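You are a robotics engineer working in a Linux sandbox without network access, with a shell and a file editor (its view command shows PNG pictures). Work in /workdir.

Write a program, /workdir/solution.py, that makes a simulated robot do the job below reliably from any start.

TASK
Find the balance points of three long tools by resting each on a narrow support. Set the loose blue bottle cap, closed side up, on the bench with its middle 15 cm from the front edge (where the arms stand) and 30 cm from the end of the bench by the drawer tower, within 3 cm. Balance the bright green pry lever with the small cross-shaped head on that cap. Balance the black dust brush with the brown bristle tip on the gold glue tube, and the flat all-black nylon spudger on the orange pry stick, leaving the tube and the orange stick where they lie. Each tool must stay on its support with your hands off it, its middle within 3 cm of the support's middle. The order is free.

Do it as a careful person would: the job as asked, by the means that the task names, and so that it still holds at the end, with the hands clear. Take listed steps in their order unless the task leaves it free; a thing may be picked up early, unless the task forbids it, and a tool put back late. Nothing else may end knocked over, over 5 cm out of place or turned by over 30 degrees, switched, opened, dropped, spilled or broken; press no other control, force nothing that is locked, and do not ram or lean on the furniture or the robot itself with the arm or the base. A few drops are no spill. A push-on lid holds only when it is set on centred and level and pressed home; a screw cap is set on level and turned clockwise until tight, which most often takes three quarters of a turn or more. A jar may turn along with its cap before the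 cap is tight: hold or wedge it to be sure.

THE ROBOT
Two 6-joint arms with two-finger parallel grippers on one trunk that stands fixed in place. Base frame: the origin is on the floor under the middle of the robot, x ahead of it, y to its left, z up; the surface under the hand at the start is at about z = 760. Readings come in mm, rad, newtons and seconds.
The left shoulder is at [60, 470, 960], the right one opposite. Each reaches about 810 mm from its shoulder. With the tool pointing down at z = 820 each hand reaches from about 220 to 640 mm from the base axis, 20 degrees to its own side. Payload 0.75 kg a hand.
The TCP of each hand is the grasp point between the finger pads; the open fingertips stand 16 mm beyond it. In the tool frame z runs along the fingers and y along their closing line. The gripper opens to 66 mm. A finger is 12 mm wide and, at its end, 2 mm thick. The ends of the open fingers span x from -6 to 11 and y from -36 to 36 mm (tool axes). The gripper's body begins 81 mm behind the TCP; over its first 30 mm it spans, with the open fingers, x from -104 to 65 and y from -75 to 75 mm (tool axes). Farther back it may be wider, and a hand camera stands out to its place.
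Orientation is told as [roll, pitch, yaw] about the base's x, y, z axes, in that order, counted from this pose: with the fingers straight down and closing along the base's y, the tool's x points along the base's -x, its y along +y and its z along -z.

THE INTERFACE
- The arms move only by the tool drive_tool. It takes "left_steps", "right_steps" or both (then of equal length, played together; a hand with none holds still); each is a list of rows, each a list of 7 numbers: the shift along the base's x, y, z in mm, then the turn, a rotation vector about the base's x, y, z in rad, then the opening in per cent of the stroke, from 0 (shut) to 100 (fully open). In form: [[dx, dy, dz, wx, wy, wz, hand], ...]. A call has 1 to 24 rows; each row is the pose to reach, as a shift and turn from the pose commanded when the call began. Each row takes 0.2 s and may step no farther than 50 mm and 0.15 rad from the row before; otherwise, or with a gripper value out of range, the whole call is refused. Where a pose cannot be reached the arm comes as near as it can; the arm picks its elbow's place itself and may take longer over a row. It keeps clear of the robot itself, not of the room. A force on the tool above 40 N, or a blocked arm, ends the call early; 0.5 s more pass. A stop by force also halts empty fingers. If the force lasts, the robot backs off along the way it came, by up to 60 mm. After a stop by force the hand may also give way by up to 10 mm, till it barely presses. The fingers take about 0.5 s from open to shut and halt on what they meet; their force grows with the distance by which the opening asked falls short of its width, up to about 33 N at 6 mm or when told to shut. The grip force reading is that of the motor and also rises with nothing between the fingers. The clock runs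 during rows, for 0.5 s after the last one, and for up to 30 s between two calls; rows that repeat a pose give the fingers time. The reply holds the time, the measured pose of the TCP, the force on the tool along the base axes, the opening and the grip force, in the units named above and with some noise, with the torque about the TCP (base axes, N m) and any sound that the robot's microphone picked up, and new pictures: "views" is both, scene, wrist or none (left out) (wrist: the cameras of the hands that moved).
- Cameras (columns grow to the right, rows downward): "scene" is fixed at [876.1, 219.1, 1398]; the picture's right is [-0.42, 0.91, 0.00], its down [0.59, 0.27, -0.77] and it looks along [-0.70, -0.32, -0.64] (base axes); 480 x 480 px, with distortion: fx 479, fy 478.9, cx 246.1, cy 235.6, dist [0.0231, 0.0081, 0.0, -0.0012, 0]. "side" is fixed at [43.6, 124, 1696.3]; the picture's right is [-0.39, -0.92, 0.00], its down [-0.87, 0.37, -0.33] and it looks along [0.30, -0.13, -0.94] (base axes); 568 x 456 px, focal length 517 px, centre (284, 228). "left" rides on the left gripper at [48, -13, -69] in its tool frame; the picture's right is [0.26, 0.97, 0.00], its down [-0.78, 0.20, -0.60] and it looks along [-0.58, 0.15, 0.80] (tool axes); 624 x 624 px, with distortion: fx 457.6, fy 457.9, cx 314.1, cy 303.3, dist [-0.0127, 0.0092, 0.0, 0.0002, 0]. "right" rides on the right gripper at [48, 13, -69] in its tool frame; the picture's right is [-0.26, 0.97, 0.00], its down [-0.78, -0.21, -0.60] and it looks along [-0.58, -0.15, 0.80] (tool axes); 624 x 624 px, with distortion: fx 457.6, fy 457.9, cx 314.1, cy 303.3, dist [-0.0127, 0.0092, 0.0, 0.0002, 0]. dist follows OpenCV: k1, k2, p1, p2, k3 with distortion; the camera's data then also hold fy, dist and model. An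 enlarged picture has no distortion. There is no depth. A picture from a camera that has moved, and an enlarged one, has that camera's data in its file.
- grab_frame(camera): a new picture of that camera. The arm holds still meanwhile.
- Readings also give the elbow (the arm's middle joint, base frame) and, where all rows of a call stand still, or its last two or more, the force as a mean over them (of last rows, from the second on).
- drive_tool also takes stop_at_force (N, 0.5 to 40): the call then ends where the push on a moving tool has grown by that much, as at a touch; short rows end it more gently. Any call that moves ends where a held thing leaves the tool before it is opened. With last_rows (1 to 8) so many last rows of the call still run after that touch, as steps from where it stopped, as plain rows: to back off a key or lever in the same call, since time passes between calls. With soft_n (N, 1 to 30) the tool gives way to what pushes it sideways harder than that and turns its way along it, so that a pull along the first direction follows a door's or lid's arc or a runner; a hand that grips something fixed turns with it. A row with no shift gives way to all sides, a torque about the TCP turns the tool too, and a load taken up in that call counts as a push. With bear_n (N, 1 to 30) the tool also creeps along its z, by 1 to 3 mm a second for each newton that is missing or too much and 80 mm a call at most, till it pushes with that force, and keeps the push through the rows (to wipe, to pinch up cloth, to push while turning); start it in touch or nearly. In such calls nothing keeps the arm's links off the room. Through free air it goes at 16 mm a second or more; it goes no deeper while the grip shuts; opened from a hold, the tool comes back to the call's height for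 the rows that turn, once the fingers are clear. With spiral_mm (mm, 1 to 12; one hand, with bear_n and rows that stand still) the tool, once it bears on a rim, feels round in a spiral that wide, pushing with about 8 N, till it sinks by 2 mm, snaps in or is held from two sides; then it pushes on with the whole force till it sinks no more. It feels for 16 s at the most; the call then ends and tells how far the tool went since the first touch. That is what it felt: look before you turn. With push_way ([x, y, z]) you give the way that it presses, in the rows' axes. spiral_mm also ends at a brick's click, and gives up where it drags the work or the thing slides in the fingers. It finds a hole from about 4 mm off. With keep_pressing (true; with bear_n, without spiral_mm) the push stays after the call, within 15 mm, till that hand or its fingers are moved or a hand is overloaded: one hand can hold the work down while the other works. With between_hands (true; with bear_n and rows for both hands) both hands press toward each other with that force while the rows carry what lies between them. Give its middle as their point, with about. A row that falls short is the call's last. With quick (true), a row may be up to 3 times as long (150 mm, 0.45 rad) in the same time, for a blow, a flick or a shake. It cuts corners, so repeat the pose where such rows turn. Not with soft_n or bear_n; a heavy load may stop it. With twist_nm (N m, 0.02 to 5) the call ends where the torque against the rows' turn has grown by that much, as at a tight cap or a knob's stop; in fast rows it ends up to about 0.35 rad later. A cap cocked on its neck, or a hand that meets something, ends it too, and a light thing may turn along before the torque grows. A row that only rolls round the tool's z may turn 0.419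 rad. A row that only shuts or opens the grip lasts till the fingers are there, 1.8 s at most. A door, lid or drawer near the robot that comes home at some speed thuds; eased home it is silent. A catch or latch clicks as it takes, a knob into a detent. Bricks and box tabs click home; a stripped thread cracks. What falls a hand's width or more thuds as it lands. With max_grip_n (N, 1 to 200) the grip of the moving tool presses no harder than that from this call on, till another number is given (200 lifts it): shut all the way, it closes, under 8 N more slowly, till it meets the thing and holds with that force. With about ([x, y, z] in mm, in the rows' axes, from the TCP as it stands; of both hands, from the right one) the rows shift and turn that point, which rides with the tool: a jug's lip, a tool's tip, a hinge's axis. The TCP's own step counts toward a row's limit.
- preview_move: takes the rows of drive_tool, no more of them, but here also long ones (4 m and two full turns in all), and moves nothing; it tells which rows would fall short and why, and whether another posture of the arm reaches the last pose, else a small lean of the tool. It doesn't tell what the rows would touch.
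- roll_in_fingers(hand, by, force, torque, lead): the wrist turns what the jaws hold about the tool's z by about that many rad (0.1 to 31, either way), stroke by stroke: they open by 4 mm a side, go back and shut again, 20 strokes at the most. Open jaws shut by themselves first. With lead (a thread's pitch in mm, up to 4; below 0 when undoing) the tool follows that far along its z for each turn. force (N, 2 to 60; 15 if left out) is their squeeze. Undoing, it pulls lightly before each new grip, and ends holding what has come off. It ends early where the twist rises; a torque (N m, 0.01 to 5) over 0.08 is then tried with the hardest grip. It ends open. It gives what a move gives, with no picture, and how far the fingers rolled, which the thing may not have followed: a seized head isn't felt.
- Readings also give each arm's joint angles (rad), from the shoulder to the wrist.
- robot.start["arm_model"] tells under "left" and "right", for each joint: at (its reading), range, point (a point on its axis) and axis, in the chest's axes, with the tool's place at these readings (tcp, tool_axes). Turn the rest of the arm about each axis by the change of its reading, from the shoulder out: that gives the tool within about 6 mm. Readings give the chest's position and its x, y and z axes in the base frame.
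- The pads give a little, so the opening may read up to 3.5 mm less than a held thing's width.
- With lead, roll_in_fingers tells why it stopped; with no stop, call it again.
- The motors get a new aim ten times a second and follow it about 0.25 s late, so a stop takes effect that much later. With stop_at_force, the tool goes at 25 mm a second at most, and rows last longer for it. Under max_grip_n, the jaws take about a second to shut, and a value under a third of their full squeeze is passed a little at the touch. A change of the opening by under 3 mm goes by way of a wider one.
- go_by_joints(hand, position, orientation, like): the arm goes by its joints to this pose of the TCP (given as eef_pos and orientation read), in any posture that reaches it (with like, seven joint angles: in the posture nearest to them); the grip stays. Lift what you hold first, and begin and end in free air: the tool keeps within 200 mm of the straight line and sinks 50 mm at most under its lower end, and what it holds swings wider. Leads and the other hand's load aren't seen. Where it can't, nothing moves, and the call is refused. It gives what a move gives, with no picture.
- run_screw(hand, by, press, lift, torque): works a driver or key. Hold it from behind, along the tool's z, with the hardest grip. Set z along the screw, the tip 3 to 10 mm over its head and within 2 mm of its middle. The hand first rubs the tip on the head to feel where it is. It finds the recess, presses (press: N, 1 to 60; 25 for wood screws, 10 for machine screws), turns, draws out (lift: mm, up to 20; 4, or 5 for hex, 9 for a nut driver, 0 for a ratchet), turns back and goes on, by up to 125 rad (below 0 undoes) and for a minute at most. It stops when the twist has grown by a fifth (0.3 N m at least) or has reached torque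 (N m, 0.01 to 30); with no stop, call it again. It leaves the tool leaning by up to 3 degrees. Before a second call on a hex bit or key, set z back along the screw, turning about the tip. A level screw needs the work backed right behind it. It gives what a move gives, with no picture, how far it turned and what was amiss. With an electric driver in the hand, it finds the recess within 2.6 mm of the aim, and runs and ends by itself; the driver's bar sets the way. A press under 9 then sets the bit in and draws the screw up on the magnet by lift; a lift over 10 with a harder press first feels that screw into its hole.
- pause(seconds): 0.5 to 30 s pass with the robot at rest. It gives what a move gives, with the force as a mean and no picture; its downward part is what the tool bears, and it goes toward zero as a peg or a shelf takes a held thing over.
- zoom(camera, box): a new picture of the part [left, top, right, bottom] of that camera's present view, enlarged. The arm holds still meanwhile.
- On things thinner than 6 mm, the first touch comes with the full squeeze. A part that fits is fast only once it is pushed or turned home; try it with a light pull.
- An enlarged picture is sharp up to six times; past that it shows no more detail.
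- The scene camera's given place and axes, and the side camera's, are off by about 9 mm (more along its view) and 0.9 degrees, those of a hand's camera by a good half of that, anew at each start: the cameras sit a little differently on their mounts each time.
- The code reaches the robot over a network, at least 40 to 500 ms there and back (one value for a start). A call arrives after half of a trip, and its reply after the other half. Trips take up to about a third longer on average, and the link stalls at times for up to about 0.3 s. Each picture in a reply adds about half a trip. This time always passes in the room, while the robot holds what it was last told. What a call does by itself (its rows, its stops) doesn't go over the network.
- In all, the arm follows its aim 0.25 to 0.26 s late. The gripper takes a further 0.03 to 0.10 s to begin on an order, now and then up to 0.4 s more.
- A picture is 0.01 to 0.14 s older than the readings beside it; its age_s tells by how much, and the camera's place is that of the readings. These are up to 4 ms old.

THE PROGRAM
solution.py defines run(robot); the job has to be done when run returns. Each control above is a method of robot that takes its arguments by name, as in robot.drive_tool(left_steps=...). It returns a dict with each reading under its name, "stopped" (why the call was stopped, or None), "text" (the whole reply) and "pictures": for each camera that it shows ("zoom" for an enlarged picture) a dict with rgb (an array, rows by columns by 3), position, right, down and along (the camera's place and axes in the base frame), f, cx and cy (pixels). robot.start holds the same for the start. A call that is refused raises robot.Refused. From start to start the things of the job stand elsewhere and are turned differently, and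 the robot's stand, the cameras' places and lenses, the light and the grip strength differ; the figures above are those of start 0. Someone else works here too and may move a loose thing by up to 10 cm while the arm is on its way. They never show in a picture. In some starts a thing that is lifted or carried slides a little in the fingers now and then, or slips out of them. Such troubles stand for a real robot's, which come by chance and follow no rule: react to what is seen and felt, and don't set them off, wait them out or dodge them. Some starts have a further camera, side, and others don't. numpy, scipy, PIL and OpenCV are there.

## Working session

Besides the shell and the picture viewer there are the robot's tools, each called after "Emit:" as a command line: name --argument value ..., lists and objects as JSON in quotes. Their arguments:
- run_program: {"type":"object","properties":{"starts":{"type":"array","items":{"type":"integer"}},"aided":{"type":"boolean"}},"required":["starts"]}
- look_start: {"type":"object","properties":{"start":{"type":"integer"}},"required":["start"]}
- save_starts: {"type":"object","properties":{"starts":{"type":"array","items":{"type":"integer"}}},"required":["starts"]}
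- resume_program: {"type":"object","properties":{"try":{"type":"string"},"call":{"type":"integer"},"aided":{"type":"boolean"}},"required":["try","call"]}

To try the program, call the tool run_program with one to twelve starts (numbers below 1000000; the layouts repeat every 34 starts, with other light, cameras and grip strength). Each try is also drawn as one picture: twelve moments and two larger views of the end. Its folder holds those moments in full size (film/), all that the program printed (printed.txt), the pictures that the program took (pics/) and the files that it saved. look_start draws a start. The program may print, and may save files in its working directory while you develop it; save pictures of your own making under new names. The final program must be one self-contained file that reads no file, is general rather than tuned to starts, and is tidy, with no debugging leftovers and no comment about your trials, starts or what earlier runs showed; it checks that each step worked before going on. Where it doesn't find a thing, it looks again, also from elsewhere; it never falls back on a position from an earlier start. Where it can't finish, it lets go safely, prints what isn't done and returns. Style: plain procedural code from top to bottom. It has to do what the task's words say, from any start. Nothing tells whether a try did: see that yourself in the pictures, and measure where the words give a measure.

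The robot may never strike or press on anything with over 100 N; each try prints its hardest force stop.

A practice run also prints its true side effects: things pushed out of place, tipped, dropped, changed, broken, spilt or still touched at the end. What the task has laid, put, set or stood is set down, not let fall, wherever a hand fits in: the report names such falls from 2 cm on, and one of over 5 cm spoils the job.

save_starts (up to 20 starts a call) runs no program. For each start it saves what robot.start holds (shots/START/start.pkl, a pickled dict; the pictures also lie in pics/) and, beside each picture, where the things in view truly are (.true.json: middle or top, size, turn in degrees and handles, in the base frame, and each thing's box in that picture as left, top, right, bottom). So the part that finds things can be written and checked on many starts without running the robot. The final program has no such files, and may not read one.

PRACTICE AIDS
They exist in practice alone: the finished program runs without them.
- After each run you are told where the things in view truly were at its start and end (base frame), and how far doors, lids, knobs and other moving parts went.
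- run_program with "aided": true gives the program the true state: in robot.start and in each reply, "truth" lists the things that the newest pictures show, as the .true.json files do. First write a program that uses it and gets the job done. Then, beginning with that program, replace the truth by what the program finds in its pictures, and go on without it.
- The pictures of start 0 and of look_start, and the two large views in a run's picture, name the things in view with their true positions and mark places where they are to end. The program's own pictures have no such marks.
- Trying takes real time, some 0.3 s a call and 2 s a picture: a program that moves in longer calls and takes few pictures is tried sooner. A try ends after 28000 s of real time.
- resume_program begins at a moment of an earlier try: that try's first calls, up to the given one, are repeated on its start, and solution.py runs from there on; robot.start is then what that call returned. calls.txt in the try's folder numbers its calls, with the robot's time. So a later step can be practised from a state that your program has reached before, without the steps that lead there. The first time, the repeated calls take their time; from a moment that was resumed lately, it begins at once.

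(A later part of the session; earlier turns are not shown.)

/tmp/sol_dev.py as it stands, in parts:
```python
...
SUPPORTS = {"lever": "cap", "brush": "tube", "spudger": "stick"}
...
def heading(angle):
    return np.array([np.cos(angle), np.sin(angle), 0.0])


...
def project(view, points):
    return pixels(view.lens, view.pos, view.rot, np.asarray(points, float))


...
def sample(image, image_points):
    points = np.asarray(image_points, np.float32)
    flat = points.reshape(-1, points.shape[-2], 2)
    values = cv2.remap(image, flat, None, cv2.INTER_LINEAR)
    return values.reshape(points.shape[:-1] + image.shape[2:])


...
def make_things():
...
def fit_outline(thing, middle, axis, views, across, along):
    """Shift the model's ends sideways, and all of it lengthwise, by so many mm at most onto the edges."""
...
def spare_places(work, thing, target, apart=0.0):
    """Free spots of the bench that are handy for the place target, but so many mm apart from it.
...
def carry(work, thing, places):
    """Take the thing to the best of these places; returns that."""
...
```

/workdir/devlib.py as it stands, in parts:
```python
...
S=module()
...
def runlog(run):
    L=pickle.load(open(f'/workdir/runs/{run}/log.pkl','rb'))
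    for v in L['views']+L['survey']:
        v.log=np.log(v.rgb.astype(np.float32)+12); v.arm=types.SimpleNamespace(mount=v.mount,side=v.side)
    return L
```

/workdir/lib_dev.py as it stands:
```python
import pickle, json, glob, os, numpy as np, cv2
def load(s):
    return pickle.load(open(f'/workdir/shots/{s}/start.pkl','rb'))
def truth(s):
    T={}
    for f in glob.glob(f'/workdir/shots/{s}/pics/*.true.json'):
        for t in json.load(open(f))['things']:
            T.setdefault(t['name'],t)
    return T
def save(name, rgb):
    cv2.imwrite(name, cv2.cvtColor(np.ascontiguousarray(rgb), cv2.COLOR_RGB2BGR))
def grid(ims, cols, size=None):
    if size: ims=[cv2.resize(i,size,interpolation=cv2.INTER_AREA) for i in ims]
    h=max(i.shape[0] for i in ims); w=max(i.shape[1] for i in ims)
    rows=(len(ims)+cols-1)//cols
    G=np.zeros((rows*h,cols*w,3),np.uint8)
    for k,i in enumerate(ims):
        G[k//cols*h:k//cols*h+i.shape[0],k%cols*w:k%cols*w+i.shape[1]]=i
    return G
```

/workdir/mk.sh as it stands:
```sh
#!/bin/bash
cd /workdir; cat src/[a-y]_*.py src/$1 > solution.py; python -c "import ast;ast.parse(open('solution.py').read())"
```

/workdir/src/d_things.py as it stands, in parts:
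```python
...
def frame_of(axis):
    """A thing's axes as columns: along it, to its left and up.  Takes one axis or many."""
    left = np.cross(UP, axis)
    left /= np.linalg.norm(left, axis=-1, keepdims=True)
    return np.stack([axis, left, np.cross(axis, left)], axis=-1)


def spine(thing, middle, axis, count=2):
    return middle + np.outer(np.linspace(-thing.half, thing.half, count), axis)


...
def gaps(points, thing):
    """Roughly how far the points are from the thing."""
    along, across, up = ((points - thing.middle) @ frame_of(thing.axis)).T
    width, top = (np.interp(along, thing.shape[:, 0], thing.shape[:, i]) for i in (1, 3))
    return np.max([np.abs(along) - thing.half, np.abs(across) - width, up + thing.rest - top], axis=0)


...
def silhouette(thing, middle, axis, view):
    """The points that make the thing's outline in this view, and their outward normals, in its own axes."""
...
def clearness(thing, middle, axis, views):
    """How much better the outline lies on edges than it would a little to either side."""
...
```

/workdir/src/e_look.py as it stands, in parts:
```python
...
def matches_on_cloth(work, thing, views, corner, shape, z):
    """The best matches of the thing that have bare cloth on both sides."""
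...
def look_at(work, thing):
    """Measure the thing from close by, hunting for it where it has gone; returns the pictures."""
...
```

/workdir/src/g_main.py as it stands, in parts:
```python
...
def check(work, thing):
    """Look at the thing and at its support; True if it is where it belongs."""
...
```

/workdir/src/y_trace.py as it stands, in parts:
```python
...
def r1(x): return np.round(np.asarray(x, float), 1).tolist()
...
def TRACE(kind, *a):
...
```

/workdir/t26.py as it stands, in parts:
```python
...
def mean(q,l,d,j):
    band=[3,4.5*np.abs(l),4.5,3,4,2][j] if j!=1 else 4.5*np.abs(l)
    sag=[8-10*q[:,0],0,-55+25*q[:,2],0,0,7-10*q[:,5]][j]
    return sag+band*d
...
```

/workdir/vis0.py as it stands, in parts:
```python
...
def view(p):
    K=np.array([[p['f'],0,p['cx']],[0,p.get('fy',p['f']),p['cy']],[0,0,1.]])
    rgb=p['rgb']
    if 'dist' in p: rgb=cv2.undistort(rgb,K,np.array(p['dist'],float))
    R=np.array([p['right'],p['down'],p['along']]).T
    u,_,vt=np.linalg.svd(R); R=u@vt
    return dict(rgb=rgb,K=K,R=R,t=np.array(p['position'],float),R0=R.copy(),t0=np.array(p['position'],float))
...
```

```bash
cd /workdir && cat src/e_look.py src/f_handle.py
```

```text
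# ---------------------------------------------------------------- looking

def others(work, thing):
    return [other for other in work.things.values() if other is not thing and other.middle is not None]


def follow_load(arm):
    """Keep the held thing's place in step with the hand."""
    if arm.held:
        (tip, rot), (point, axes), thing = fingertips(arm), arm.held.hold, arm.held.thing
        thing.axis = rot @ axes[:, 0]
        thing.middle = tip + rot @ point - thing.balance * thing.axis


def see(work, arm, tip, rot, **options):
    """Move, take a hand picture and locate it."""
    view = make_view(arm, move(arm, tip, rot, views="wrist", **options))
    mask_fingers(view)
    follow_load(arm)
    view.located = locate(work.bench, view, [box_of(thing) for thing in others(work, None)])
    follow_load(arm)
    TRACE("see", work, arm, view, tip, rot)
    return view


def above(arm, tip, rot, z):
    """The place at that height over tip, drawn in as far as the arm's reach asks for."""
    inward = np.r_[unit([330.0, 300.0 * arm.sign] - tip[:2]), 0.0]
    places = [np.r_[tip[:2], z] + back * inward for back in range(0, 150, 10)]
    return min(places, key=lambda place: strain(arm, place, rot) + np.linalg.norm(place - places[0]) / 80)


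def rise(arm, z=SAFE_Z):
    tip, rot = fingertips(arm)
    if tip[2] < z - 15:
        move(arm, above(arm, tip, rot, z), rot)


def park(arm):
    spot = np.array([280.0, 400.0 * arm.sign, 970.0])
    if np.linalg.norm(fingertips(arm)[0] - spot) > 40:
        rise(arm)
        move(arm, spot, hand_axes(0.0), pace=40.0)


def call_on(work, arm):
    """Get the other arm out of the way and this one up to a safe height."""
    for other in work.arms:
        if other is not arm:
            park(other)
    rise(arm)


def survey(work, shift=0.0):
    """Pictures of the whole working area from high up."""
    views = []
    for arm in work.arms:
        rise(arm, 985.0)
    for arm in work.arms:
        call_on(work, arm)
        arm.grip = 100.0
        for x, y, z, yaw, pitch in SURVEY[arm.side]:
            tip, rot = np.array([x + shift, y, z]), hand_axes(yaw, pitch)
            views.append(see(work, arm, tip, rot) if work.bench else make_view(arm, move(arm, tip, rot, views="wrist")))
    TRACE("survey", work, views)
    return views


def find_edge(bench, picture, angles, offsets, span):
    """The line at which the bare cloth ends in a step of colour: its inward normal and its offset."""
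    soft, best = cv2.GaussianBlur(picture, (0, 0), 3.0), (0.15, None, None)
    for angle in angles:
        inward, along = heading(angle), heading(angle + np.pi / 2)
        lines = offsets[:, None, None] * inward + np.linspace(*span, 50)[:, None] * along
        inner, outer = (map_values(soft, lines + side * inward) for side in (4, -4))
        step = np.linalg.norm((inner - outer)[..., :3] @ TONES.T, axis=2) * (inner[..., 3] + outer[..., 3] > 1.98)
        inner, outer = (map_values(bench.bare, lines + side * inward).mean(axis=1) for side in (25, -25))
        score = np.tanh(step / 0.5).mean(axis=1) * ramp(inner, 0.1, 0.5) * (1 - outer)
        if score.max() > best[0]:
            best = (score.max(), angle, offsets[score.argmax()])
    return best[1:]


def measure_bench(work, views):
    """Find the bench's edges, from them the place for the cap, and how far every place is from bulky things."""
    picture = top_picture(views, MAP_CORNER, MAP_SIZE.astype(int), BENCH_Z, [])
    angle, front = find_edge(work.bench, picture, np.radians(np.arange(-10, 10.1, 0.5)), np.arange(140.0, 380), (-330, 300))
    if angle is None:
        return False
    _, end = find_edge(work.bench, picture, [angle + np.pi / 2], np.arange(-720.0, -150), (-front - 130, -front - 15))
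    if end is None:
        return False
    work.inward = heading(angle)
    work.goal = (front + 150) * heading(angle) + (end + 300) * heading(angle + np.pi / 2) + BENCH_Z * UP
    covered = (~work.bench.bare[::4, ::4]).astype(np.uint8)
    covered[:int((front + 60 - MAP_CORNER[0]) / 2)] = 0
    covered = cv2.morphologyEx(covered, cv2.MORPH_OPEN, cv2.getStructuringElement(cv2.MORPH_ELLIPSE, (23, 23)))
    work.room = 2 * cv2.distanceTransform(1 - covered, cv2.DIST_L2, 3)
    TRACE("bench", work, front, end, angle)
    return True


def matches_on_cloth(work, thing, views, corner, shape, z):
    """The best matches of the thing that have bare cloth on both sides."""
    kept = []
    for score, middle, axis in search(thing, top_picture(views, corner, shape, z, others(work, thing)), corner, z):
        beside = np.outer(thing.wide + np.arange(10, 40, 5), frame_of(axis)[:, 1])[:, None]
        bare = min(map_values(work.bench.bare, spine(thing, middle, axis, 15) + side * beside).mean() for side in (-1, 1))
        kept.append((score * ramp(bare, 0.0, 0.45), middle, axis))
    kept.sort(key=lambda match: -match[0])
    return [match for match in kept[:3] if match[0] > max(0.35, 0.75 * kept[0][0])]


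def find_roughly(work, thing, views):
    """Find the thing anywhere in the survey's pictures."""
    best = (0.04, None, None)
    for score, middle, axis in matches_on_cloth(work, thing, views, np.array([150.0, -600.0]), (500, 1100),
                                                BENCH_Z + thing.rest):
        near = sorted(views, key=lambda view: np.linalg.norm(view.pos - middle))[:3]
        poses = [(fit_outline(thing, middle, axis, [view], 5, 8), view) for view in near]
        clear, pose = max(((clearness(thing, *pose, [view]), pose) for pose, view in poses), key=lambda pair: pair[0])
        if score ** 2 * clear > best[0]:
            best = (score ** 2 * clear, *pose)
    thing.middle, thing.axis = best[1:]
    TRACE("rough", work, thing, best[0])


def viewpoints(work, thing):
    """An arm, its tool axes and two places from which its camera sees all of the thing from either side."""
    left = frame_of(thing.axis)[:, 1]
    points = spine(thing, thing.middle, thing.axis * (1 + 12 / thing.half), 9)
    points = np.r_[points + (thing.wide + 6) * left, points - (thing.wide + 6) * left]
    facing = np.arctan(thing.axis[1] / (thing.axis[0] or 1e-9))
    best = (np.inf,)
    for arm, yaw, pitch, roll in product(work.arms, (0.0, facing / 2, facing), (0.2, 0.0, -0.2, -0.4), (-0.3, 0.0, 0.3)):
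        rot = hand_axes(yaw, pitch, roll)
        offset, axes = arm.mount
        change = 0.0 if np.linalg.norm(fingertips(arm)[0] - thing.middle) < 250 else 0.2
        for height, back, aside in product((200, 240), (0, 40, 80, 120, 170), (-25, 0, 25)):
            centre = np.r_[thing.middle[:2], BENCH_Z + height] - back * heading(yaw) + aside * heading(yaw + np.pi / 2)
            cost = change + (back / 200) ** 2 + (height - 200) / 200 + (pitch ** 2 + roll ** 2) + 0.1 * yaw ** 2
            tips = []
            for camera in (centre + 42 * left, centre - 42 * left):
                tips.append(camera - rot @ (offset - TIP))
                if cost < best[0]:
                    cost += 4 * np.mean(sample(arm.free, pixels(arm.lens, camera, rot @ axes, points)) == 0)
                    cost += strain(arm, tips[-1], rot) + ramp(tips[-1][2] + (BODY @ rot[2])[:4].min(), 950, 935) * 3
            if cost < best[0]:
                best = (cost, arm, rot, tips)
    if best[0] == np.inf:
        raise RuntimeError("the %s is out of reach" % thing.name)
    return best[1:]


def measure(work, thing, views):
    """Measure the thing in two close pictures.  False if it isn't about where it was."""
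    best = (0.07, None, None)
    corner, shape = thing.middle[:2] - thing.half - 110, (int(2 * thing.half) + 220,) * 2
    z = min(thing.middle[2], BENCH_Z + 16.0)
    for pair in (views, views[::-1]):
        for score, middle, axis in matches_on_cloth(work, thing, pair[:1], corner, shape, z):
            for way in (1, -1) if thing.section == "top" else (1,):
                if thing.name in SUPPORTS:
                    pose = fit_in_space(thing, middle, way * axis, pair)
                else:
                    pose = fit_outline(thing, middle, axis, pair, 6, 10)
                rating = score * clearness(thing, *pose, views)
                if rating > best[0]:
                    best = (rating, *pose)
    TRACE("close", work, thing, best, views)
    if best[1] is None or not all(view.located for view in views):
        return False
    moved = np.linalg.norm((best[1] - thing.middle)[:2]) > 20
    thing.middle, thing.axis = best[1:]
    line = spine(thing, thing.middle, thing.axis, 30)
    if thing.name in SUPPORTS and all(gaps(line * [1, 1, 0], other).min() > 0 for other in others(work, thing)):
        if line[:, 2].max() < BENCH_Z + thing.rest + 5:
            thing.middle, thing.axis = fit_outline(thing, np.r_[thing.middle[:2], BENCH_Z + thing.rest],
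                                                   unit(thing.axis * [1, 1, 0]), views, 2, 3)
    return not moved


def look_at(work, thing):
    """Measure the thing from close by, hunting for it where it has gone; returns the pictures."""
    for attempt in range(6):
        if thing.middle is None or attempt in (2, 4):
            find_roughly(work, thing, survey(work, 6.0 * attempt))
        if thing.middle is not None:
            arm, rot, tips = viewpoints(work, thing)
            call_on(work, arm)
            arm.grip = 100.0
            tips.sort(key=lambda tip: np.linalg.norm(tip - fingertips(arm)[0]))
            views = [see(work, arm, tip, rot) for tip in tips]
            if measure(work, thing, views):
                return views
    thing.middle = None
    raise RuntimeError("the %s wasn't found" % thing.name)


# ---------------------------------------------------------------- planning

def balance_point(thing):
    return thing.middle + thing.balance * thing.axis


def crowding(points, things):
    """A cost for the points coming near any of these things."""
    return sum(2 * ramp(gaps(points, thing).min(), 5.0, -1.0) for thing in things)


def hand_cost(work, arm, thing, tip, rot):
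    """A cost for having the hand there: for the arm's reach, the fingers' room and the gripper's room."""
    cost = strain(arm, tip, rot)
    if cost < np.inf:
        fingers = np.array([(x, side * (thing.opening / 2 + 2 + 0.45 * up), -up)
                            for x in (-6, 2, 10) for side in (-1, 1) for up in (0, 8, 16)])
        body = tip + BODY @ rot.T
        cost += crowding(tip + fingers @ rot.T, others(work, thing))
        cost += 0.6 * ramp(map_values(work.room, body).min(), 30.0, 0.0) + 3 * ramp(body[:, 2].min() - BENCH_Z, 35, 20)
    return cost


def grasps(work, thing):
    """Ways to take hold of the thing, cheapest first.  The hand goes beside the balance point, to clear a support."""
    if thing.name == "cap":
        ways = [(heading(yaw), 0.0) for yaw in np.arange(-1.2, 1.3, 0.3)]
    else:
        ways = product((thing.axis, -thing.axis), (-30.0, -23.0, 0.0, 23.0, 30.0))
    found = []
    for (ahead, offset), arm, pitch, roll in product(ways, work.arms, (0.15, 0, -0.15, -0.3, -0.42, -0.55), (0, -0.1, 0.1)):
        frame = frame_of(ahead)
        rot = frame @ hand_axes(0.0, pitch, roll)
        above_foot = 5 * abs(np.sin(pitch)) + 8 * abs(roll) + (3.0 if thing.name == "cap" else 0.0)
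        tip = balance_point(thing) + offset * ahead + (above_foot - thing.rest) * frame[:, 2]
        tip[2] = max(tip[2], BENCH_Z + above_foot)
        cost = 2 * abs(pitch) + 80 * roll ** 2 + ((offset - 15) / 90) ** 2 + 0.05 * hand_angles(rot)[0] ** 2
        found.append(SimpleNamespace(cost=cost + hand_cost(work, arm, thing, tip, rot), arm=arm, tip=tip, rot=rot,
                                     grip=offset * ahead @ thing.axis))
    return sorted(found, key=lambda grasp: grasp.cost)


def make_place(thing, point, frame, cost=0.0, grip=None, support=None):
    """A place for the thing's balance point and axes, with points all over its foot there.

    grip tells where along the thing the hand has to be, if that matters.
    """
    foot = [(s - thing.balance, side * np.interp(s, *thing.shape[:, :2].T), -thing.rest)
            for s in np.linspace(-thing.half, thing.half, 30) for side in (-1, 0, 1)]
    return SimpleNamespace(point=point, frame=frame, foot=point + foot @ frame.T, cost=cost, grip=grip, support=support)


def resting_places(work, thing):
    """The ways to set the thing down where it belongs."""
    if thing.name == "cap":
        return [make_place(thing, work.goal + thing.rest * UP, turn(yaw * UP)) for yaw in np.arange(24) * np.pi / 12]
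    support = work.things[SUPPORTS[thing.name]]
    around = [other for other in others(work, thing) if other is not support]
    axes, places = frame_of(support.axis), []
    for (spot, normal, yaw, grip, cost), way in product(support.seats, (1, -1)):
        ahead, normal = way * axes @ heading(yaw), axes @ unit(normal)
        normal = unit(normal - (normal @ ahead) * ahead)
        place = make_place(thing, support.middle + axes @ spot - support.rest * UP + thing.rest * normal,
                           np.c_[ahead, np.cross(normal, ahead), normal], cost, grip and way * grip, support)
        place.cost += crowding(place.foot, around) + ramp(map_values(work.room, place.foot).min(), 12, 0)
        if grip and place.grip * ahead[0] < 0:
            place.cost += 0.6                   # from behind, the support would fill the hand camera's view
        places.append(place)
    return places


def spare_places(work, thing, target, apart=0.0):
    """Free spots of the bench that are handy for the place target, but so many mm apart from it.

    A round thing is laid down a little rolled, so that it comes to lie on one of its flats.
    """
    near, lean = target.point, turn(np.cross(UP, target.frame[:, 2]))
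    arm = min(work.arms, key=lambda arm: strain(arm, near, lean @ hand_axes(0.0, -0.3)))
    roll = -0.2 * arm.sign if thing.section == "round" else 0.0
    places = []
    for x, y, yaw, way in product(range(-90, 91, 30), range(-210, 211, 30), (-0.5, 0.0, 0.5), (1, -1)):
        point = np.r_[near[:2] + (x, y), BENCH_Z + thing.rest]
        place = make_place(thing, point, turn(yaw * UP) @ turn([roll, 0, 0]) * [way, way, 1])
        room = min([gaps(place.foot, other).min() for other in others(work, thing)] + [*map_values(work.room, place.foot)])
        place.cost = (strain(arm, point + 40 * work.inward, DOWN) + np.hypot(x, y) / 600 + 3 * ramp(room, 30, 0)
                      + 0.5 * (1 - map_values(work.bench.bare, place.foot).mean()))
        if ((place.foot - work.goal) @ work.inward).min() > -135 and np.linalg.norm(place.foot - near, axis=1).min() > apart:
            places.append(place)
    return places


def hold_of(thing, tip, rot):
    """The thing's balance point and axes in the tool frame, once the jaws have centred and squared it."""
    point = rot.T @ (balance_point(thing) - tip) * [1, 0, 1]
    ahead = unit(np.cross(rot[:, 1], UP)) if thing.name == "cap" else thing.axis
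    ahead = unit(rot.T @ ahead * [1, 0, 1])
    left = np.array([0.0, -np.sign(ahead[0]), 0.0])
    return point, np.c_[ahead, left, np.cross(ahead, left)]


def hand_for(hold, point, frame):
    """Fingertips and tool axes that put the held thing's balance point and axes there."""
    rot = frame @ hold[1].T
    return point - rot @ hold[0], rot


def plan(work, thing, places):
    """The best grasp together with the best of these places for it, as (cost, grasp, place)."""
    best = (np.inf, None, None)
    places = sorted(places, key=lambda place: place.cost)
    for grasp in grasps(work, thing):
        hold = hold_of(thing, grasp.tip, grasp.rot)
        for place in places:
            cost = grasp.cost + place.cost
            if cost >= best[0]:
                break
            if place.grip is None or abs(place.grip - grasp.grip) < 2:
                tip, rot = hand_for(hold, place.point, place.frame)
                cost += 0.05 * (hand_angles(rot) - hand_angles(grasp.rot))[0] ** 2 + hand_cost(work, grasp.arm, thing, tip, rot)
                if cost < best[0]:
                    best = (cost, grasp, place)
    TRACE("plan", work, thing, best)
    return best


# ---------------------------------------------------------------- handling

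def is_still_there(thing, view):
    middle, axis = fit_outline(thing, thing.middle, thing.axis, [view], 3.0, 3.0 if thing.name == "cap" else 0.0)
    clear = clearness(thing, middle, axis, [view])
    TRACE("still", thing, clear, middle, axis)
    return clear > 0.15


def pick_up(work, thing, grasp):
    """Go down on the thing by sight and shut the jaws on it."""
    arm, tip, rot = grasp.arm, grasp.tip, grasp.rot
    call_on(work, arm)
    arm.grip = 100.0 * thing.opening / STROKE
    move(arm, above(arm, tip, rot, SAFE_Z), rot)
    for height, pace in ((45.0, 20.0), (20.0 if thing.name == "cap" else 11.0, 10.0)):
        if not is_still_there(thing, see(work, arm, tip + height * UP, rot, pace=pace)):
            raise RuntimeError("the %s isn't where it was" % thing.name)
    if abs((fingertips(arm)[0] - tip) @ rot[:, 1]) > 1.5:
        move(arm, tip + height * UP, rot)
    see(work, arm, tip - 0.5 * UP, rot, pace=3.0, learn=False)
    for _ in range(2):
        if fingertips(arm)[0][2] > tip[2] + 1.0:
            see(work, arm, tip - 1.0 * UP, rot, pace=2.0, learn=False)
    set_grip(arm, 0.0, max_grip_n=thing.squeeze)
    TRACE("grip", work, arm, thing)
    width = 2 * np.interp(0.0, thing.shape[:, 0], thing.shape[:, 1])
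    if not width - 4.0 < arm.width < width + 3.0:
        raise RuntimeError("the jaws missed the %s" % thing.name)
    tip, rot = fingertips(arm)
    hold = hold_of(thing, tip, rot)
    arm.held = SimpleNamespace(thing=thing, hold=hold, taken_from=make_place(thing, tip + rot @ hold[0], rot @ hold[1]))


def carry_height(work, thing, start, end):
    """How high the thing's underside has to go to pass over whatever lies near its way."""
    way = np.linspace(start, end, 30) * [1, 1, 0]
    tops = [spine(other, other.middle, other.axis)[:, 2].max() + other.rest for other in others(work, thing)
            if gaps(way, other).min() < thing.half + 35]
    if map_values(work.room, way).min() < thing.half + 10:
        tops.append(BENCH_Z + 15)
    return max(max(tops + [BENCH_Z + 4, end[2] - thing.rest]) + 11.0, start[2] - thing.rest)


def let_go(arm, steps=HANDLING["release"]):
    """Open the jaws by these steps and draw the fingers straight back.

    After a first small step the jaws still fence a round thing in, till it has settled.
    """
    arm.held, width = None, arm.width
    for step in steps:
        set_grip(arm, width + step)
    tip, rot = fingertips(arm)
    move(arm, tip + 30 * unit(UP - (UP @ rot[:, 1]) * rot[:, 1]), rot, pace=8.0, learn=False)


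def set_down(work, arm, place):
    """Carry the held thing to the place, lower it there by sight and let go."""
    thing, hold, start = arm.held.thing, arm.held.hold, balance_point(arm.held.thing)
    height = carry_height(work, thing, start, place.point) + thing.rest
    tip, rot = fingertips(arm)
    see(work, arm, tip + (height - start[2]) * UP, rot, pace=6.0, learn=False)
    view = see(work, arm, *hand_for(hold, np.r_[place.point[:2], height], place.frame), pace=15.0)
    if place.support and not is_still_there(place.support, view):
        raise RuntimeError("the %s isn't where it was" % place.support.name)
    for _ in range(4 if place.support else 1):
        tip, rot = hand_for(hold, place.point + 4.0 * UP, place.frame)
        see(work, arm, tip, rot, pace=5.0)
        if np.all(np.abs((fingertips(arm)[0] - tip) @ frame_of(place.frame[:, 0])) < thing.tolerance):
            break
    for _ in range(3):
        tip, rot = hand_for(hold, place.point - thing.press * UP, place.frame)
        see(work, arm, tip, rot, pace=1.5, learn=False)
        if fingertips(arm)[0][2] < tip[2] + 0.7:
            break
    TRACE("release", work, arm, thing, place.point, place.frame)
    let_go(arm, thing.release if place.support else HANDLING["release"])


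def carry(work, thing, places):
    """Take the thing to the best of these places; returns that."""
    cost, grasp, place = plan(work, thing, places)
    if cost == np.inf:
        raise RuntimeError("no arm can take the %s to its place" % thing.name)
    pick_up(work, thing, grasp)
    set_down(work, grasp.arm, place)
    return place


def back_out(work):
    """After a mishap, put back what is still held, open the jaws and lift the hands."""
    for arm in work.arms:
        follow_load(arm)
        if arm.held and arm.width > 2.0:
            set_down(work, arm, arm.held.taken_from)
        elif arm.grip == 0:
            let_go(arm)
        rise(arm)
```

```bash
cd /workdir && cat src/g_main.py src/y_trace.py src/z_main.py devlib.py show.py fitshow.py
```

```text
# ---------------------------------------------------------------- the job

def get_ready(work):
    """Survey the bench: calibrate the cameras, map the cloth, and find the edges and the things."""
    for attempt in range(3):
        work.bench = None
        for arm in work.arms:
            arm.mount = None
        views = survey(work, 12.0 * attempt)
        calibrated = True
        for arm in work.arms:
            own = [view for view in views if view.arm is arm]
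            calibrated &= find_mount(arm, own)
            for view in own:
                mask_fingers(view)
            arm.lens, arm.free = own[0].lens, own[0].free
        work.bench = map_bench(views)
        TRACE("calibrated", calibrated)
        if measure_bench(work, views) and (calibrated or attempt == 2):
            for thing in work.things.values():
                find_roughly(work, thing, views)
            return
    raise RuntimeError("the bench's edges weren't found")


def is_balanced(work, thing):
    """Whether the tool lies across its support with both ends in the air."""
    support = work.things[SUPPORTS[thing.name]]
    seat = support.seats[0][0][2]
    lift = min(thing.middle[2] - thing.rest - BENCH_Z, seat)
    foot = spine(thing, thing.middle - thing.rest * UP, thing.axis, 60)
    TRACE("balanced?", thing.name, "apart %.1f lift %.1f tilt %.1f gap %.1f" % (np.linalg.norm(thing.middle - support.middle), lift, thing.axis[2] * thing.half, gaps(foot * [1, 1, 0], support).min()))
    return (np.linalg.norm(thing.middle - support.middle) < 27 and gaps(foot * [1, 1, 0], support).min() < 0
            and lift > 0.35 * seat and abs(thing.axis[2]) * thing.half < 0.6 * lift
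            and all(gaps(foot, other).min() > 1.5 for other in others(work, thing) if other is not support))


def check(work, thing):
    """Look at the thing and at its support; True if it is where it belongs."""
    views = look_at(work, thing)
    if thing.name == "cap":
        return np.linalg.norm((thing.middle - work.goal)[:2]) < 18
    support = work.things[SUPPORTS[thing.name]]
    if support.middle is None or np.linalg.norm(support.middle - thing.middle) > 40 or not measure(work, support, views):
        look_at(work, support)
    return is_balanced(work, thing)


def clear_the_way(work, thing, place):
    """Lay aside the tools that lie on the thing or where it has to go."""
    for tool in others(work, thing):
        if tool.name in SUPPORTS:
            foot = spine(tool, tool.middle - tool.rest * UP, tool.axis, 30)
            if crowding(place.foot, [tool]) > 1 or (crowding(foot, [thing]) > 1 and tool.middle[2] > thing.middle[2]):
                look_at(work, tool)
                carry(work, tool, spare_places(work, tool, place, thing.half + 30))


def bring(work, thing):
    """Take the thing where it belongs, by way of a free spot if it needs a better grasp; returns the place.

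    The six-sided brush only keeps still on the tube's slope if it was taken up from one of its flats.
    """
    places = resting_places(work, thing)
    cost, _, place = plan(work, thing, places)
    place = place or places[0]
    clear_the_way(work, thing, place)
    if thing.name == "brush" or (cost > 1.5 and thing.name != "cap"):
        carry(work, thing, spare_places(work, thing, place))
        look_at(work, thing)
    return carry(work, thing, resting_places(work, thing))


def rethink_balance(thing, place):
    """If the tool has tipped just where it was set, its balance point lies toward the low end."""
    if np.linalg.norm((balance_point(thing) - place.point)[:2]) < 4:
        way = -np.sign(thing.axis[2])
        if way == -thing.tipped:
            thing.nudge /= 2
        thing.balance += way * thing.nudge
        thing.tipped = way
        TRACE("NUDGE", thing.name, thing.balance)


def see_to(work, thing):
    """Bring the thing into place until it is seen to stay there.  True if it was there already."""
    place = None
    for attempt in range(ATTEMPTS + 1):
        try:
            back_out(work)
            thing.done = False
            if check(work, thing):
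                thing.done = True
                return attempt == 0
            if place:
                rethink_balance(thing, place)
            if attempt < ATTEMPTS:
                place = bring(work, thing)
        except (RuntimeError, work.robot.Refused) as trouble:
            print("%s: %s" % (thing.name, trouble))
            TRACE("TROUBLE", trouble)
            place = None
    return False


def run(robot):
    work = SimpleNamespace(robot=robot, arms=[make_arm(robot, "left"), make_arm(robot, "right")], things=make_things())
    jobs = [work.things[name] for name in JOBS]
    try:
        get_ready(work)
        for _ in range(3):
            if all([see_to(work, thing) for thing in jobs]):
                break
    except (RuntimeError, robot.Refused) as trouble:
        print(trouble)
    try:
        back_out(work)
    except (RuntimeError, robot.Refused) as trouble:
        print(trouble)
    for arm in work.arms:
        try:
            if arm.held:
                let_go(arm)
            park(arm)
        except (RuntimeError, robot.Refused) as trouble:
            print(trouble)
    for thing in jobs:
        if not thing.done:
            print("not done:", JOBS[thing.name])
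    TRACE("end", work)


import pickle, time
LOG = []
NOTE = []
def say(*a):
    NOTE.append(' '.join(str(x) for x in a))
    open('trace.txt', 'a').write(NOTE[-1] + '\n')
def r1(x): return np.round(np.asarray(x, float), 1).tolist()
def slim(view):
    return SimpleNamespace(side=view.arm.side, mount=view.arm.mount, **{k: v for k, v in vars(view).items() if k not in ('arm', 'log')})
def TRACE(kind, *a):
    if kind == 'see':
        work, arm, view, tip, rot = a
        t, r = fingertips(arm)
        view.number = len(LOG); LOG.append(slim(view)); LOG[-1].tip, LOG[-1].tool = t, r
        LOG[-1].held = arm.held and (arm.held.thing.name, arm.held.hold)
        say(' see', view.number, arm.side, 'ok' if view.located else 'LOST', 'aim', r1(tip - BENCH_Z * UP), 'err', r1(t - tip), r1(turn_vector(r @ rot.T) * 57.3), 'shift', r1(arm.shift), r1(turn_vector(arm.twist) * 57.3), 'w', arm.width, 'F', r1(arm.force))
    elif kind == 'move':
        arm, path, aims, last, learn = a
        MOVES.append(dict(side=arm.side, path=np.array(path), aims=np.array(aims), last=last, q=arm.q.copy(), learn=learn, force=arm.force.copy(), view=len(LOG), jac=forward(arm, arm.q)[2], held=bool(arm.held)))
    elif kind == 'survey':
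        if a[0].bench is None: SURVEYS.extend(a[1])
    elif kind == 'bench': say('bench', r1(a[1:3]), r1(a[3] * 57.3), 'goal', r1(a[0].goal))
    elif kind == 'rough':
        th = a[1]; say('rough', th.name, '%.2f' % a[2], None if th.middle is None else (r1(th.middle), r1(np.degrees(np.arctan2(th.axis[1], th.axis[0])))))
    elif kind == 'close':
        work, th, best, views = a
        say('close', th.name, '%.2f' % best[0], None if best[1] is None else (r1(best[1] - BENCH_Z * UP), r1(np.degrees(np.arctan2(best[2][1], best[2][0]))), 'tilt', r1(best[2][2] * th.half)))
        LOG[-1].fit = (th.name, best) if not hasattr(LOG[-1], 'fit') else LOG[-1].fit
    elif kind == 'plan':
        work, th, b = a
        if b[0] == np.inf: return say('plan', th.name, 'none')
        cost, arm, tip, rot, point, frame = b[0], b[1].arm, b[1].tip, b[1].rot, b[2].point, b[2].frame
        hold = hold_of(th, tip, rot)
        say('plan', th.name, '%.2f' % cost, arm.side, r1(tip), np.round(hand_angles(rot), 2), 'hold', r1(hold[0]), 'end', r1(point), np.round(hand_angles(frame @ hold[1].T), 2))
    elif kind == 'still': say('  still', a[0].name, '%.2f' % a[1], r1((a[2] - a[0].middle) @ frame_of(a[0].axis)))
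    elif kind == 'grip': say('grip', a[2].name, a[1].width, r1(fingertips(a[1])[0]))
    elif kind == 'release':
        work, arm, th, point, frame = a
        t, r = fingertips(arm)
        say('release', th.name, 'off', r1((t + r @ arm.held.hold[0] - point) @ frame_of(frame[:, 0])), 'slope', r1((r @ arm.held.hold[1])[2, 0] * th.half), 'hand', np.round(hand_angles(r), 2))
    elif kind == 'end': dump(a[0])
    else: say(kind, *a)
SURVEYS = []
MOVES = []
def dump(work):
    pickle.dump(dict(views=LOG, moves=MOVES, survey=[slim(v) for v in SURVEYS], things=work and work.things, room=work and work.room, bare=work and work.bench and np.packbits(work.bench.bare)), open('log.pkl', 'wb'))


real_run = run
def run(robot):
    import traceback
    class Spy:
        start = robot.start
        Refused = robot.Refused
        def drive_tool(self, **k):
            r = robot.drive_tool(**k)
            if r['stopped']: say('STOPPED', r['time_s'], r['stopped'][:200])
            for line in r['text'].split('\n'):
                if not line.startswith(('time_s', 'left_', 'right_', 'chest')) and 'pic' not in line and 'joints allow' not in line and line.strip() and not r['stopped']: say('TEXT', r['time_s'], line[:200])
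            return r
    try:
        real_run(Spy())
    except Exception:
        traceback.print_exc()
        pickle.dump(dict(views=LOG, moves=MOVES, survey=[slim(v) for v in SURVEYS]), open('log.pkl', 'wb'))
import pickle, types, numpy as np, cv2, time, glob
from lib_dev import *
np.set_printoptions(precision=2,suppress=True,linewidth=200)
def module(*parts):
    m=types.ModuleType('sol'); src=''.join(open(f).read() for f in sorted(glob.glob('/workdir/src/[a-y]_*.py')))
    open('/tmp/sol_dev.py','w').write(src)
    exec(compile(src,'/tmp/sol_dev.py','exec'),m.__dict__); return m
S=module()
def survey_from(start,log):
    rb=types.SimpleNamespace(start=start)
    arms={h:S.make_arm(rb,h) for h in ('left','right')}
    V=[]
    for h,r in log:
        S.read_arm(arms[h],r); V.append(S.make_view(arms[h],r))
    for h,a in arms.items():
        vs=[v for v in V if v.arm is a]
        if vs:
            m0=a.mount; ok=S.find_mount(a,vs); print(h,ok,a.mount[0]-m0[0],S.turn_vector(a.mount[1]@m0[1].T)*57.3)
    for v in V: S.mask_fingers(v)
    return arms,V,S.map_bench(V)
import os
def dataset(s, run='008', fresh=False):
    """survey + located close views, cached"""
    cache=f'/tmp/ds_{run}_{s}.pkl'
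    LOG,T,_=pickle.load(open(f'/workdir/runs/{run}_start{s}/log.pkl','rb'))
    if os.path.exists(cache) and not fresh: return (*pickle.load(open(cache,'rb')),T)
    arms,V,bench=survey_from(load(s),[(h,r) for t,h,r in LOG if t=='survey'])
    for v in V: v.tag='survey'
    for t,h,r in LOG:
        if t=='survey': continue
        a=arms[h]; S.read_arm(a,r); v=S.make_view(a,r); S.mask_fingers(v); S.set_pose(v,a.shift,a.twist); v.ok=S.locate(bench,v); v.tag=t; V.append(v)
    for a in arms.values(): a.robot=None
    pickle.dump((arms,V,bench),open(cache,'wb'))
    return arms,V,bench,T
NAMES=dict(lever='pry lever',cap='bottle cap',stick='pry stick',tube='glue tube',dish='screw dish',brush='dust brush',spudger='nylon spudger')
def all_sets():
    sets=[(s,*dataset(s)) for s in (23,0,31,10)]
    for s in (6,7): sets.append((s,*pickle.load(open(f'/tmp/sv{s}.pkl','rb')),truth(s)))
    return sets
def strip(v,c,axis,L,W,step=.15,th=None):
    F=S.frame_of(axis)
    s=np.arange(-L,L,step); t=np.arange(W,-W,-step)
    P=c+s[None,:,None]*F[:,0]+t[:,None,None]*F[:,1]
    im=cv2.remap(v.rgb,S.project(v,P).astype(np.float32),None,cv2.INTER_CUBIC)
    if th is not None:
        pts,_=S.silhouette(th,c,axis,v); cam=(v.pos-c)@F
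        q=cam+(pts-cam)*(cam[2]/(cam[2]-pts[:,2:]))
        for a,b,_ in q: cv2.circle(im,(int(round((a+L)/step*4)),int(round((W-b)/step*4))),3,(255,0,0),-1,shift=2)
    return im
def runlog(run):
    L=pickle.load(open(f'/workdir/runs/{run}/log.pkl','rb'))
    for v in L['views']+L['survey']:
        v.log=np.log(v.rgb.astype(np.float32)+12); v.arm=types.SimpleNamespace(mount=v.mount,side=v.side)
    return L
import sys,pickle,numpy as np,cv2
from types import SimpleNamespace
run=sys.argv[1]; nums=[int(a) for a in sys.argv[2].split(',')]; size=int(sys.argv[3]) if len(sys.argv)>3 else 480
L=pickle.load(open(f'runs/{run}/log.pkl','rb'))
ims=[]
for n in nums:
    im=cv2.resize(L['views'][n].rgb,(size,size),interpolation=cv2.INTER_AREA).copy()
    cv2.putText(im,str(n),(5,20),0,0.7,(255,255,0),2); ims.append(im)
c=min(len(ims),max(1,1500//size))
while len(ims)%c: ims.append(np.zeros_like(ims[0]))
g=np.vstack([np.hstack(ims[i:i+c]) for i in range(0,len(ims),c)])
cv2.imwrite('v/show.png',g[...,::-1])
import sys
from devlib import *
ims=[]
for arg in sys.argv[1:]:
    run,n=arg.split(':'); n=int(n); L=runlog(run); V=L['views']
    for v in (V[n-1],V[n]):
        im=v.rgb.copy()
        if hasattr(V[n],'fit') and V[n].fit[1][1] is not None:
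            name,(sc,m,a)=V[n].fit; th=S.make_things()[name]
            pts,_=S.silhouette(th,m,a,v)
            for p in S.project(v,m+pts@S.frame_of(a).T)[::2]: cv2.circle(im,tuple(int(round(x)) for x in p),1,(255,0,0),-1)
        cv2.putText(im,f'{run} {v.number}',(5,20),0,0.7,(255,255,0),2); ims.append(im)
save('v/show.png',grid(ims,min(4,len(ims)),(400,400)))
```

```bash
cd /workdir && python - <<'E'
import re
p='src/f_handle.py'; s=open(p).read()
s=s.replace('''        ways = product((thing.axis, -thing.axis), (-30.0, -23.0, 0.0, 23.0, 30.0))
    found''','''        ways = [(way * thing.axis, way * grip) for way in (1, -1) for grip in (-30.0, -23.0, 0.0, 23.0, 30.0)
                if half_width(thing, thing.balance + grip + np.arange(-9, 10)).max() < thing.opening / 2 - 4]
    found''')
s=s.replace('''    clear = clearness(thing, middle, axis, [view])
    TRACE("still", thing, clear, middle, axis)
    return clear > 0.15''','''    clear = clearness(thing, middle, axis, [view])
    points = middle + silhouette(thing, middle, axis, view)[0] @ frame_of(axis).T
    shown = np.mean(sample(view.free, project(view, points)))
    TRACE("still", thing, clear, middle, axis, shown)
    return clear > 0.15 or shown < 0.25''')
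s=s.replace('''side * np.interp(s, *thing.shape[:, :2].T), -thing.rest)''','''side * half_width(thing, s), -thing.rest)''')
s=s.replace('''    width = 2 * np.interp(0.0, thing.shape[:, 0], thing.shape[:, 1])''','''    width = 2 * half_width(thing, 0.0)''')
open(p,'w').write(s)
p='src/d_things.py'; s=open(p).read()
s=s.replace('''def spine(thing''','''def half_width(thing, along):
    return np.interp(along, thing.shape[:, 0], thing.shape[:, 1])


def spine(thing''')
s=s.replace('''    width, top = (np.interp(along, thing.shape[:, 0], thing.shape[:, i]) for i in (1, 3))
    return np.max([np.abs(along) - thing.half, np.abs(across) - width, up + thing.rest - top], axis=0)''','''    top = np.interp(along, thing.shape[:, 0], thing.shape[:, 3]) - thing.rest
    return np.max([np.abs(along) - thing.half, np.abs(across) - half_width(thing, along), up - top], axis=0)''')
open(p,'w').write(s)
p='src/e_look.py'; s=open(p).read()
s=s.replace('''    for pair in (views, views[::-1]):
        for score, middle, axis in matches_on_cloth(work, thing, pair[:1], corner, shape, z):
''','''    for pair in (views, views[::-1]):
        matches = matches_on_cloth(work, thing, pair[:1], corner, shape, z)
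        if pair is views and thing.name not in SUPPORTS:
            matches.append((0.5, thing.middle, thing.axis))
        for score, middle, axis in matches:
''')
open(p,'w').write(s)
p='src/y_trace.py'; s=open(p).read()
s=s.replace('''r1((a[2] - a[0].middle) @ frame_of(a[0].axis)))''','''r1((a[2] - a[0].middle) @ frame_of(a[0].axis)), 'shown %.2f' % a[4])''')
open(p,'w').write(s)
E
./mk.sh z_main.py; cat t36.py; grep -h "still" runs/021_*/trace.txt | awk '{print $2,$3}' | sort | awk '{a[$1]=a[$1]" "$2} END{for(k in a) print k, a[k]}'
```

```text
from devlib import *
import types
L=runlog('009_start0'); V=L['views']
work=types.SimpleNamespace(things=S.make_things(),bench=types.SimpleNamespace(bare=np.ones((1200,2800),bool)))
for n,t in work.things.items(): t.middle,t.axis=L['things'][n].middle,L['things'][n].axis
for i,v in enumerate(V):
    if hasattr(v,'fit') and v.fit[0] in S.SUPPORTS:
        sup=work.things[S.SUPPORTS[v.fit[0]]]
        if np.linalg.norm(v.fit[1][1]-sup.middle)<40:
            S.LOG.append(v); m=sup.middle; print(S.measure(work,sup,V[i-1:i+1]),S.NOTE[-1],sup.middle-m, S.is_balanced(work,work.things[v.fit[0]]),S.NOTE[-1])
cap  0.00 0.34 0.42 0.43 0.45 0.45 0.45 0.46 0.46 0.46 0.46 0.47 0.47 0.50 0.50 0.51 0.51 0.51 0.66
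spudger  0.41 0.43 0.45 0.46 0.47 0.49 0.67 0.69 0.70 0.72 0.74 0.81
tube  0.23 0.24 0.25 0.26 0.27 0.28
lever  0.47 0.51 0.52 0.53 0.53 0.54 0.55 0.58 0.58 0.58 0.58 0.59 0.60 0.61 0.62 0.62 0.62 0.62 0.63 0.63 0.63 0.63 0.66 0.67 0.69 0.70 0.71 0.72
brush  0.24 0.30 0.34 0.39 0.40 0.41 0.42 0.43 0.44 0.44 0.44 0.45 0.45 0.46 0.47 0.47 0.47 0.47 0.48 0.48 0.49 0.49 0.52 0.54
stick  0.54 0.58 0.60 0.61 0.62 0.67
```

```bash
cd /workdir && cat > t38.py <<'E'
from devlib import *
import sys
rng=np.random.default_rng(0)
res={k:[] for k in ('cap','tube','stick')}; true={k:[] for k in res}
for d in sorted(glob.glob('runs/021_*')):
    L=runlog(d[5:]); V=L['views']; T=L['things']
    for i,v in enumerate(V):
        if hasattr(v,'fit') and v.fit[1][1] is not None:
            views=V[i-1:i+1]; c=v.fit[1][1]
            for n in res:
                th=S.make_things()[n]
                if S.SUPPORTS.get(v.fit[0])==n and np.linalg.norm(c-T[n].middle)<40:
                    p=S.fit_outline(th,T[n].middle,T[n].axis,views,6,10); true[n].append(S.clearness(th,*p,views))
                if rng.random()<0.4:
                    m=np.r_[c[:2]+rng.uniform(-50,50,2),760+th.rest]
                    if np.linalg.norm(m-T[n].middle)<50: continue
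                    p=S.fit_outline(th,m,S.heading(rng.uniform(0,6.3)),views,6,10); res[n].append(S.clearness(th,*p,views))
for n in res: print(n,'false',np.sort(res[n])[::-1][:12],len(res[n]),'true',np.sort(true[n]))
E
time python t38.py
```

```text
cap false [0.19 0.18 0.18 0.17 0.16 0.15 0.15 0.15 0.13 0.13 0.13 0.12] 22 true [0.32 0.32 0.33 0.34 0.35 0.36 0.36 0.41 0.41 0.43 0.43]
tube false [0.15 0.14 0.12 0.12 0.12 0.11 0.1  0.1  0.1  0.1  0.09 0.09] 44 true [0.23 0.23 0.24 0.24 0.24 0.24 0.24 0.27 0.29 0.3  0.3  0.33 0.33]
stick false [0.35 0.28 0.18 0.15 0.15 0.14 0.13 0.13 0.12 0.12 0.12 0.12] 40 true [0.44 0.45 0.46 0.46 0.49 0.49 0.5  0.51 0.52 0.56 0.56 0.59 0.59]
real	0m11.271s
user	0m9.480s
sys	0m1.865s
```

```bash
cd /workdir && python - <<'E'
p='src/e_look.py'; s=open(p).read()
s=s.replace("matches.append((0.5, thing.middle, thing.axis))","matches.append((0.35, thing.middle, thing.axis))")
open(p,'w').write(s)
p='src/g_main.py'; s=open(p).read()
s=s.replace('''        carry(work, thing, spare_places(work, thing, place))
        look_at(work, thing)
''','''        carry(work, thing, spare_places(work, thing, place))
        check(work, thing)
''')
open(p,'w').write(s)
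E
./mk.sh z_main.py
```

```text
(no output)
```

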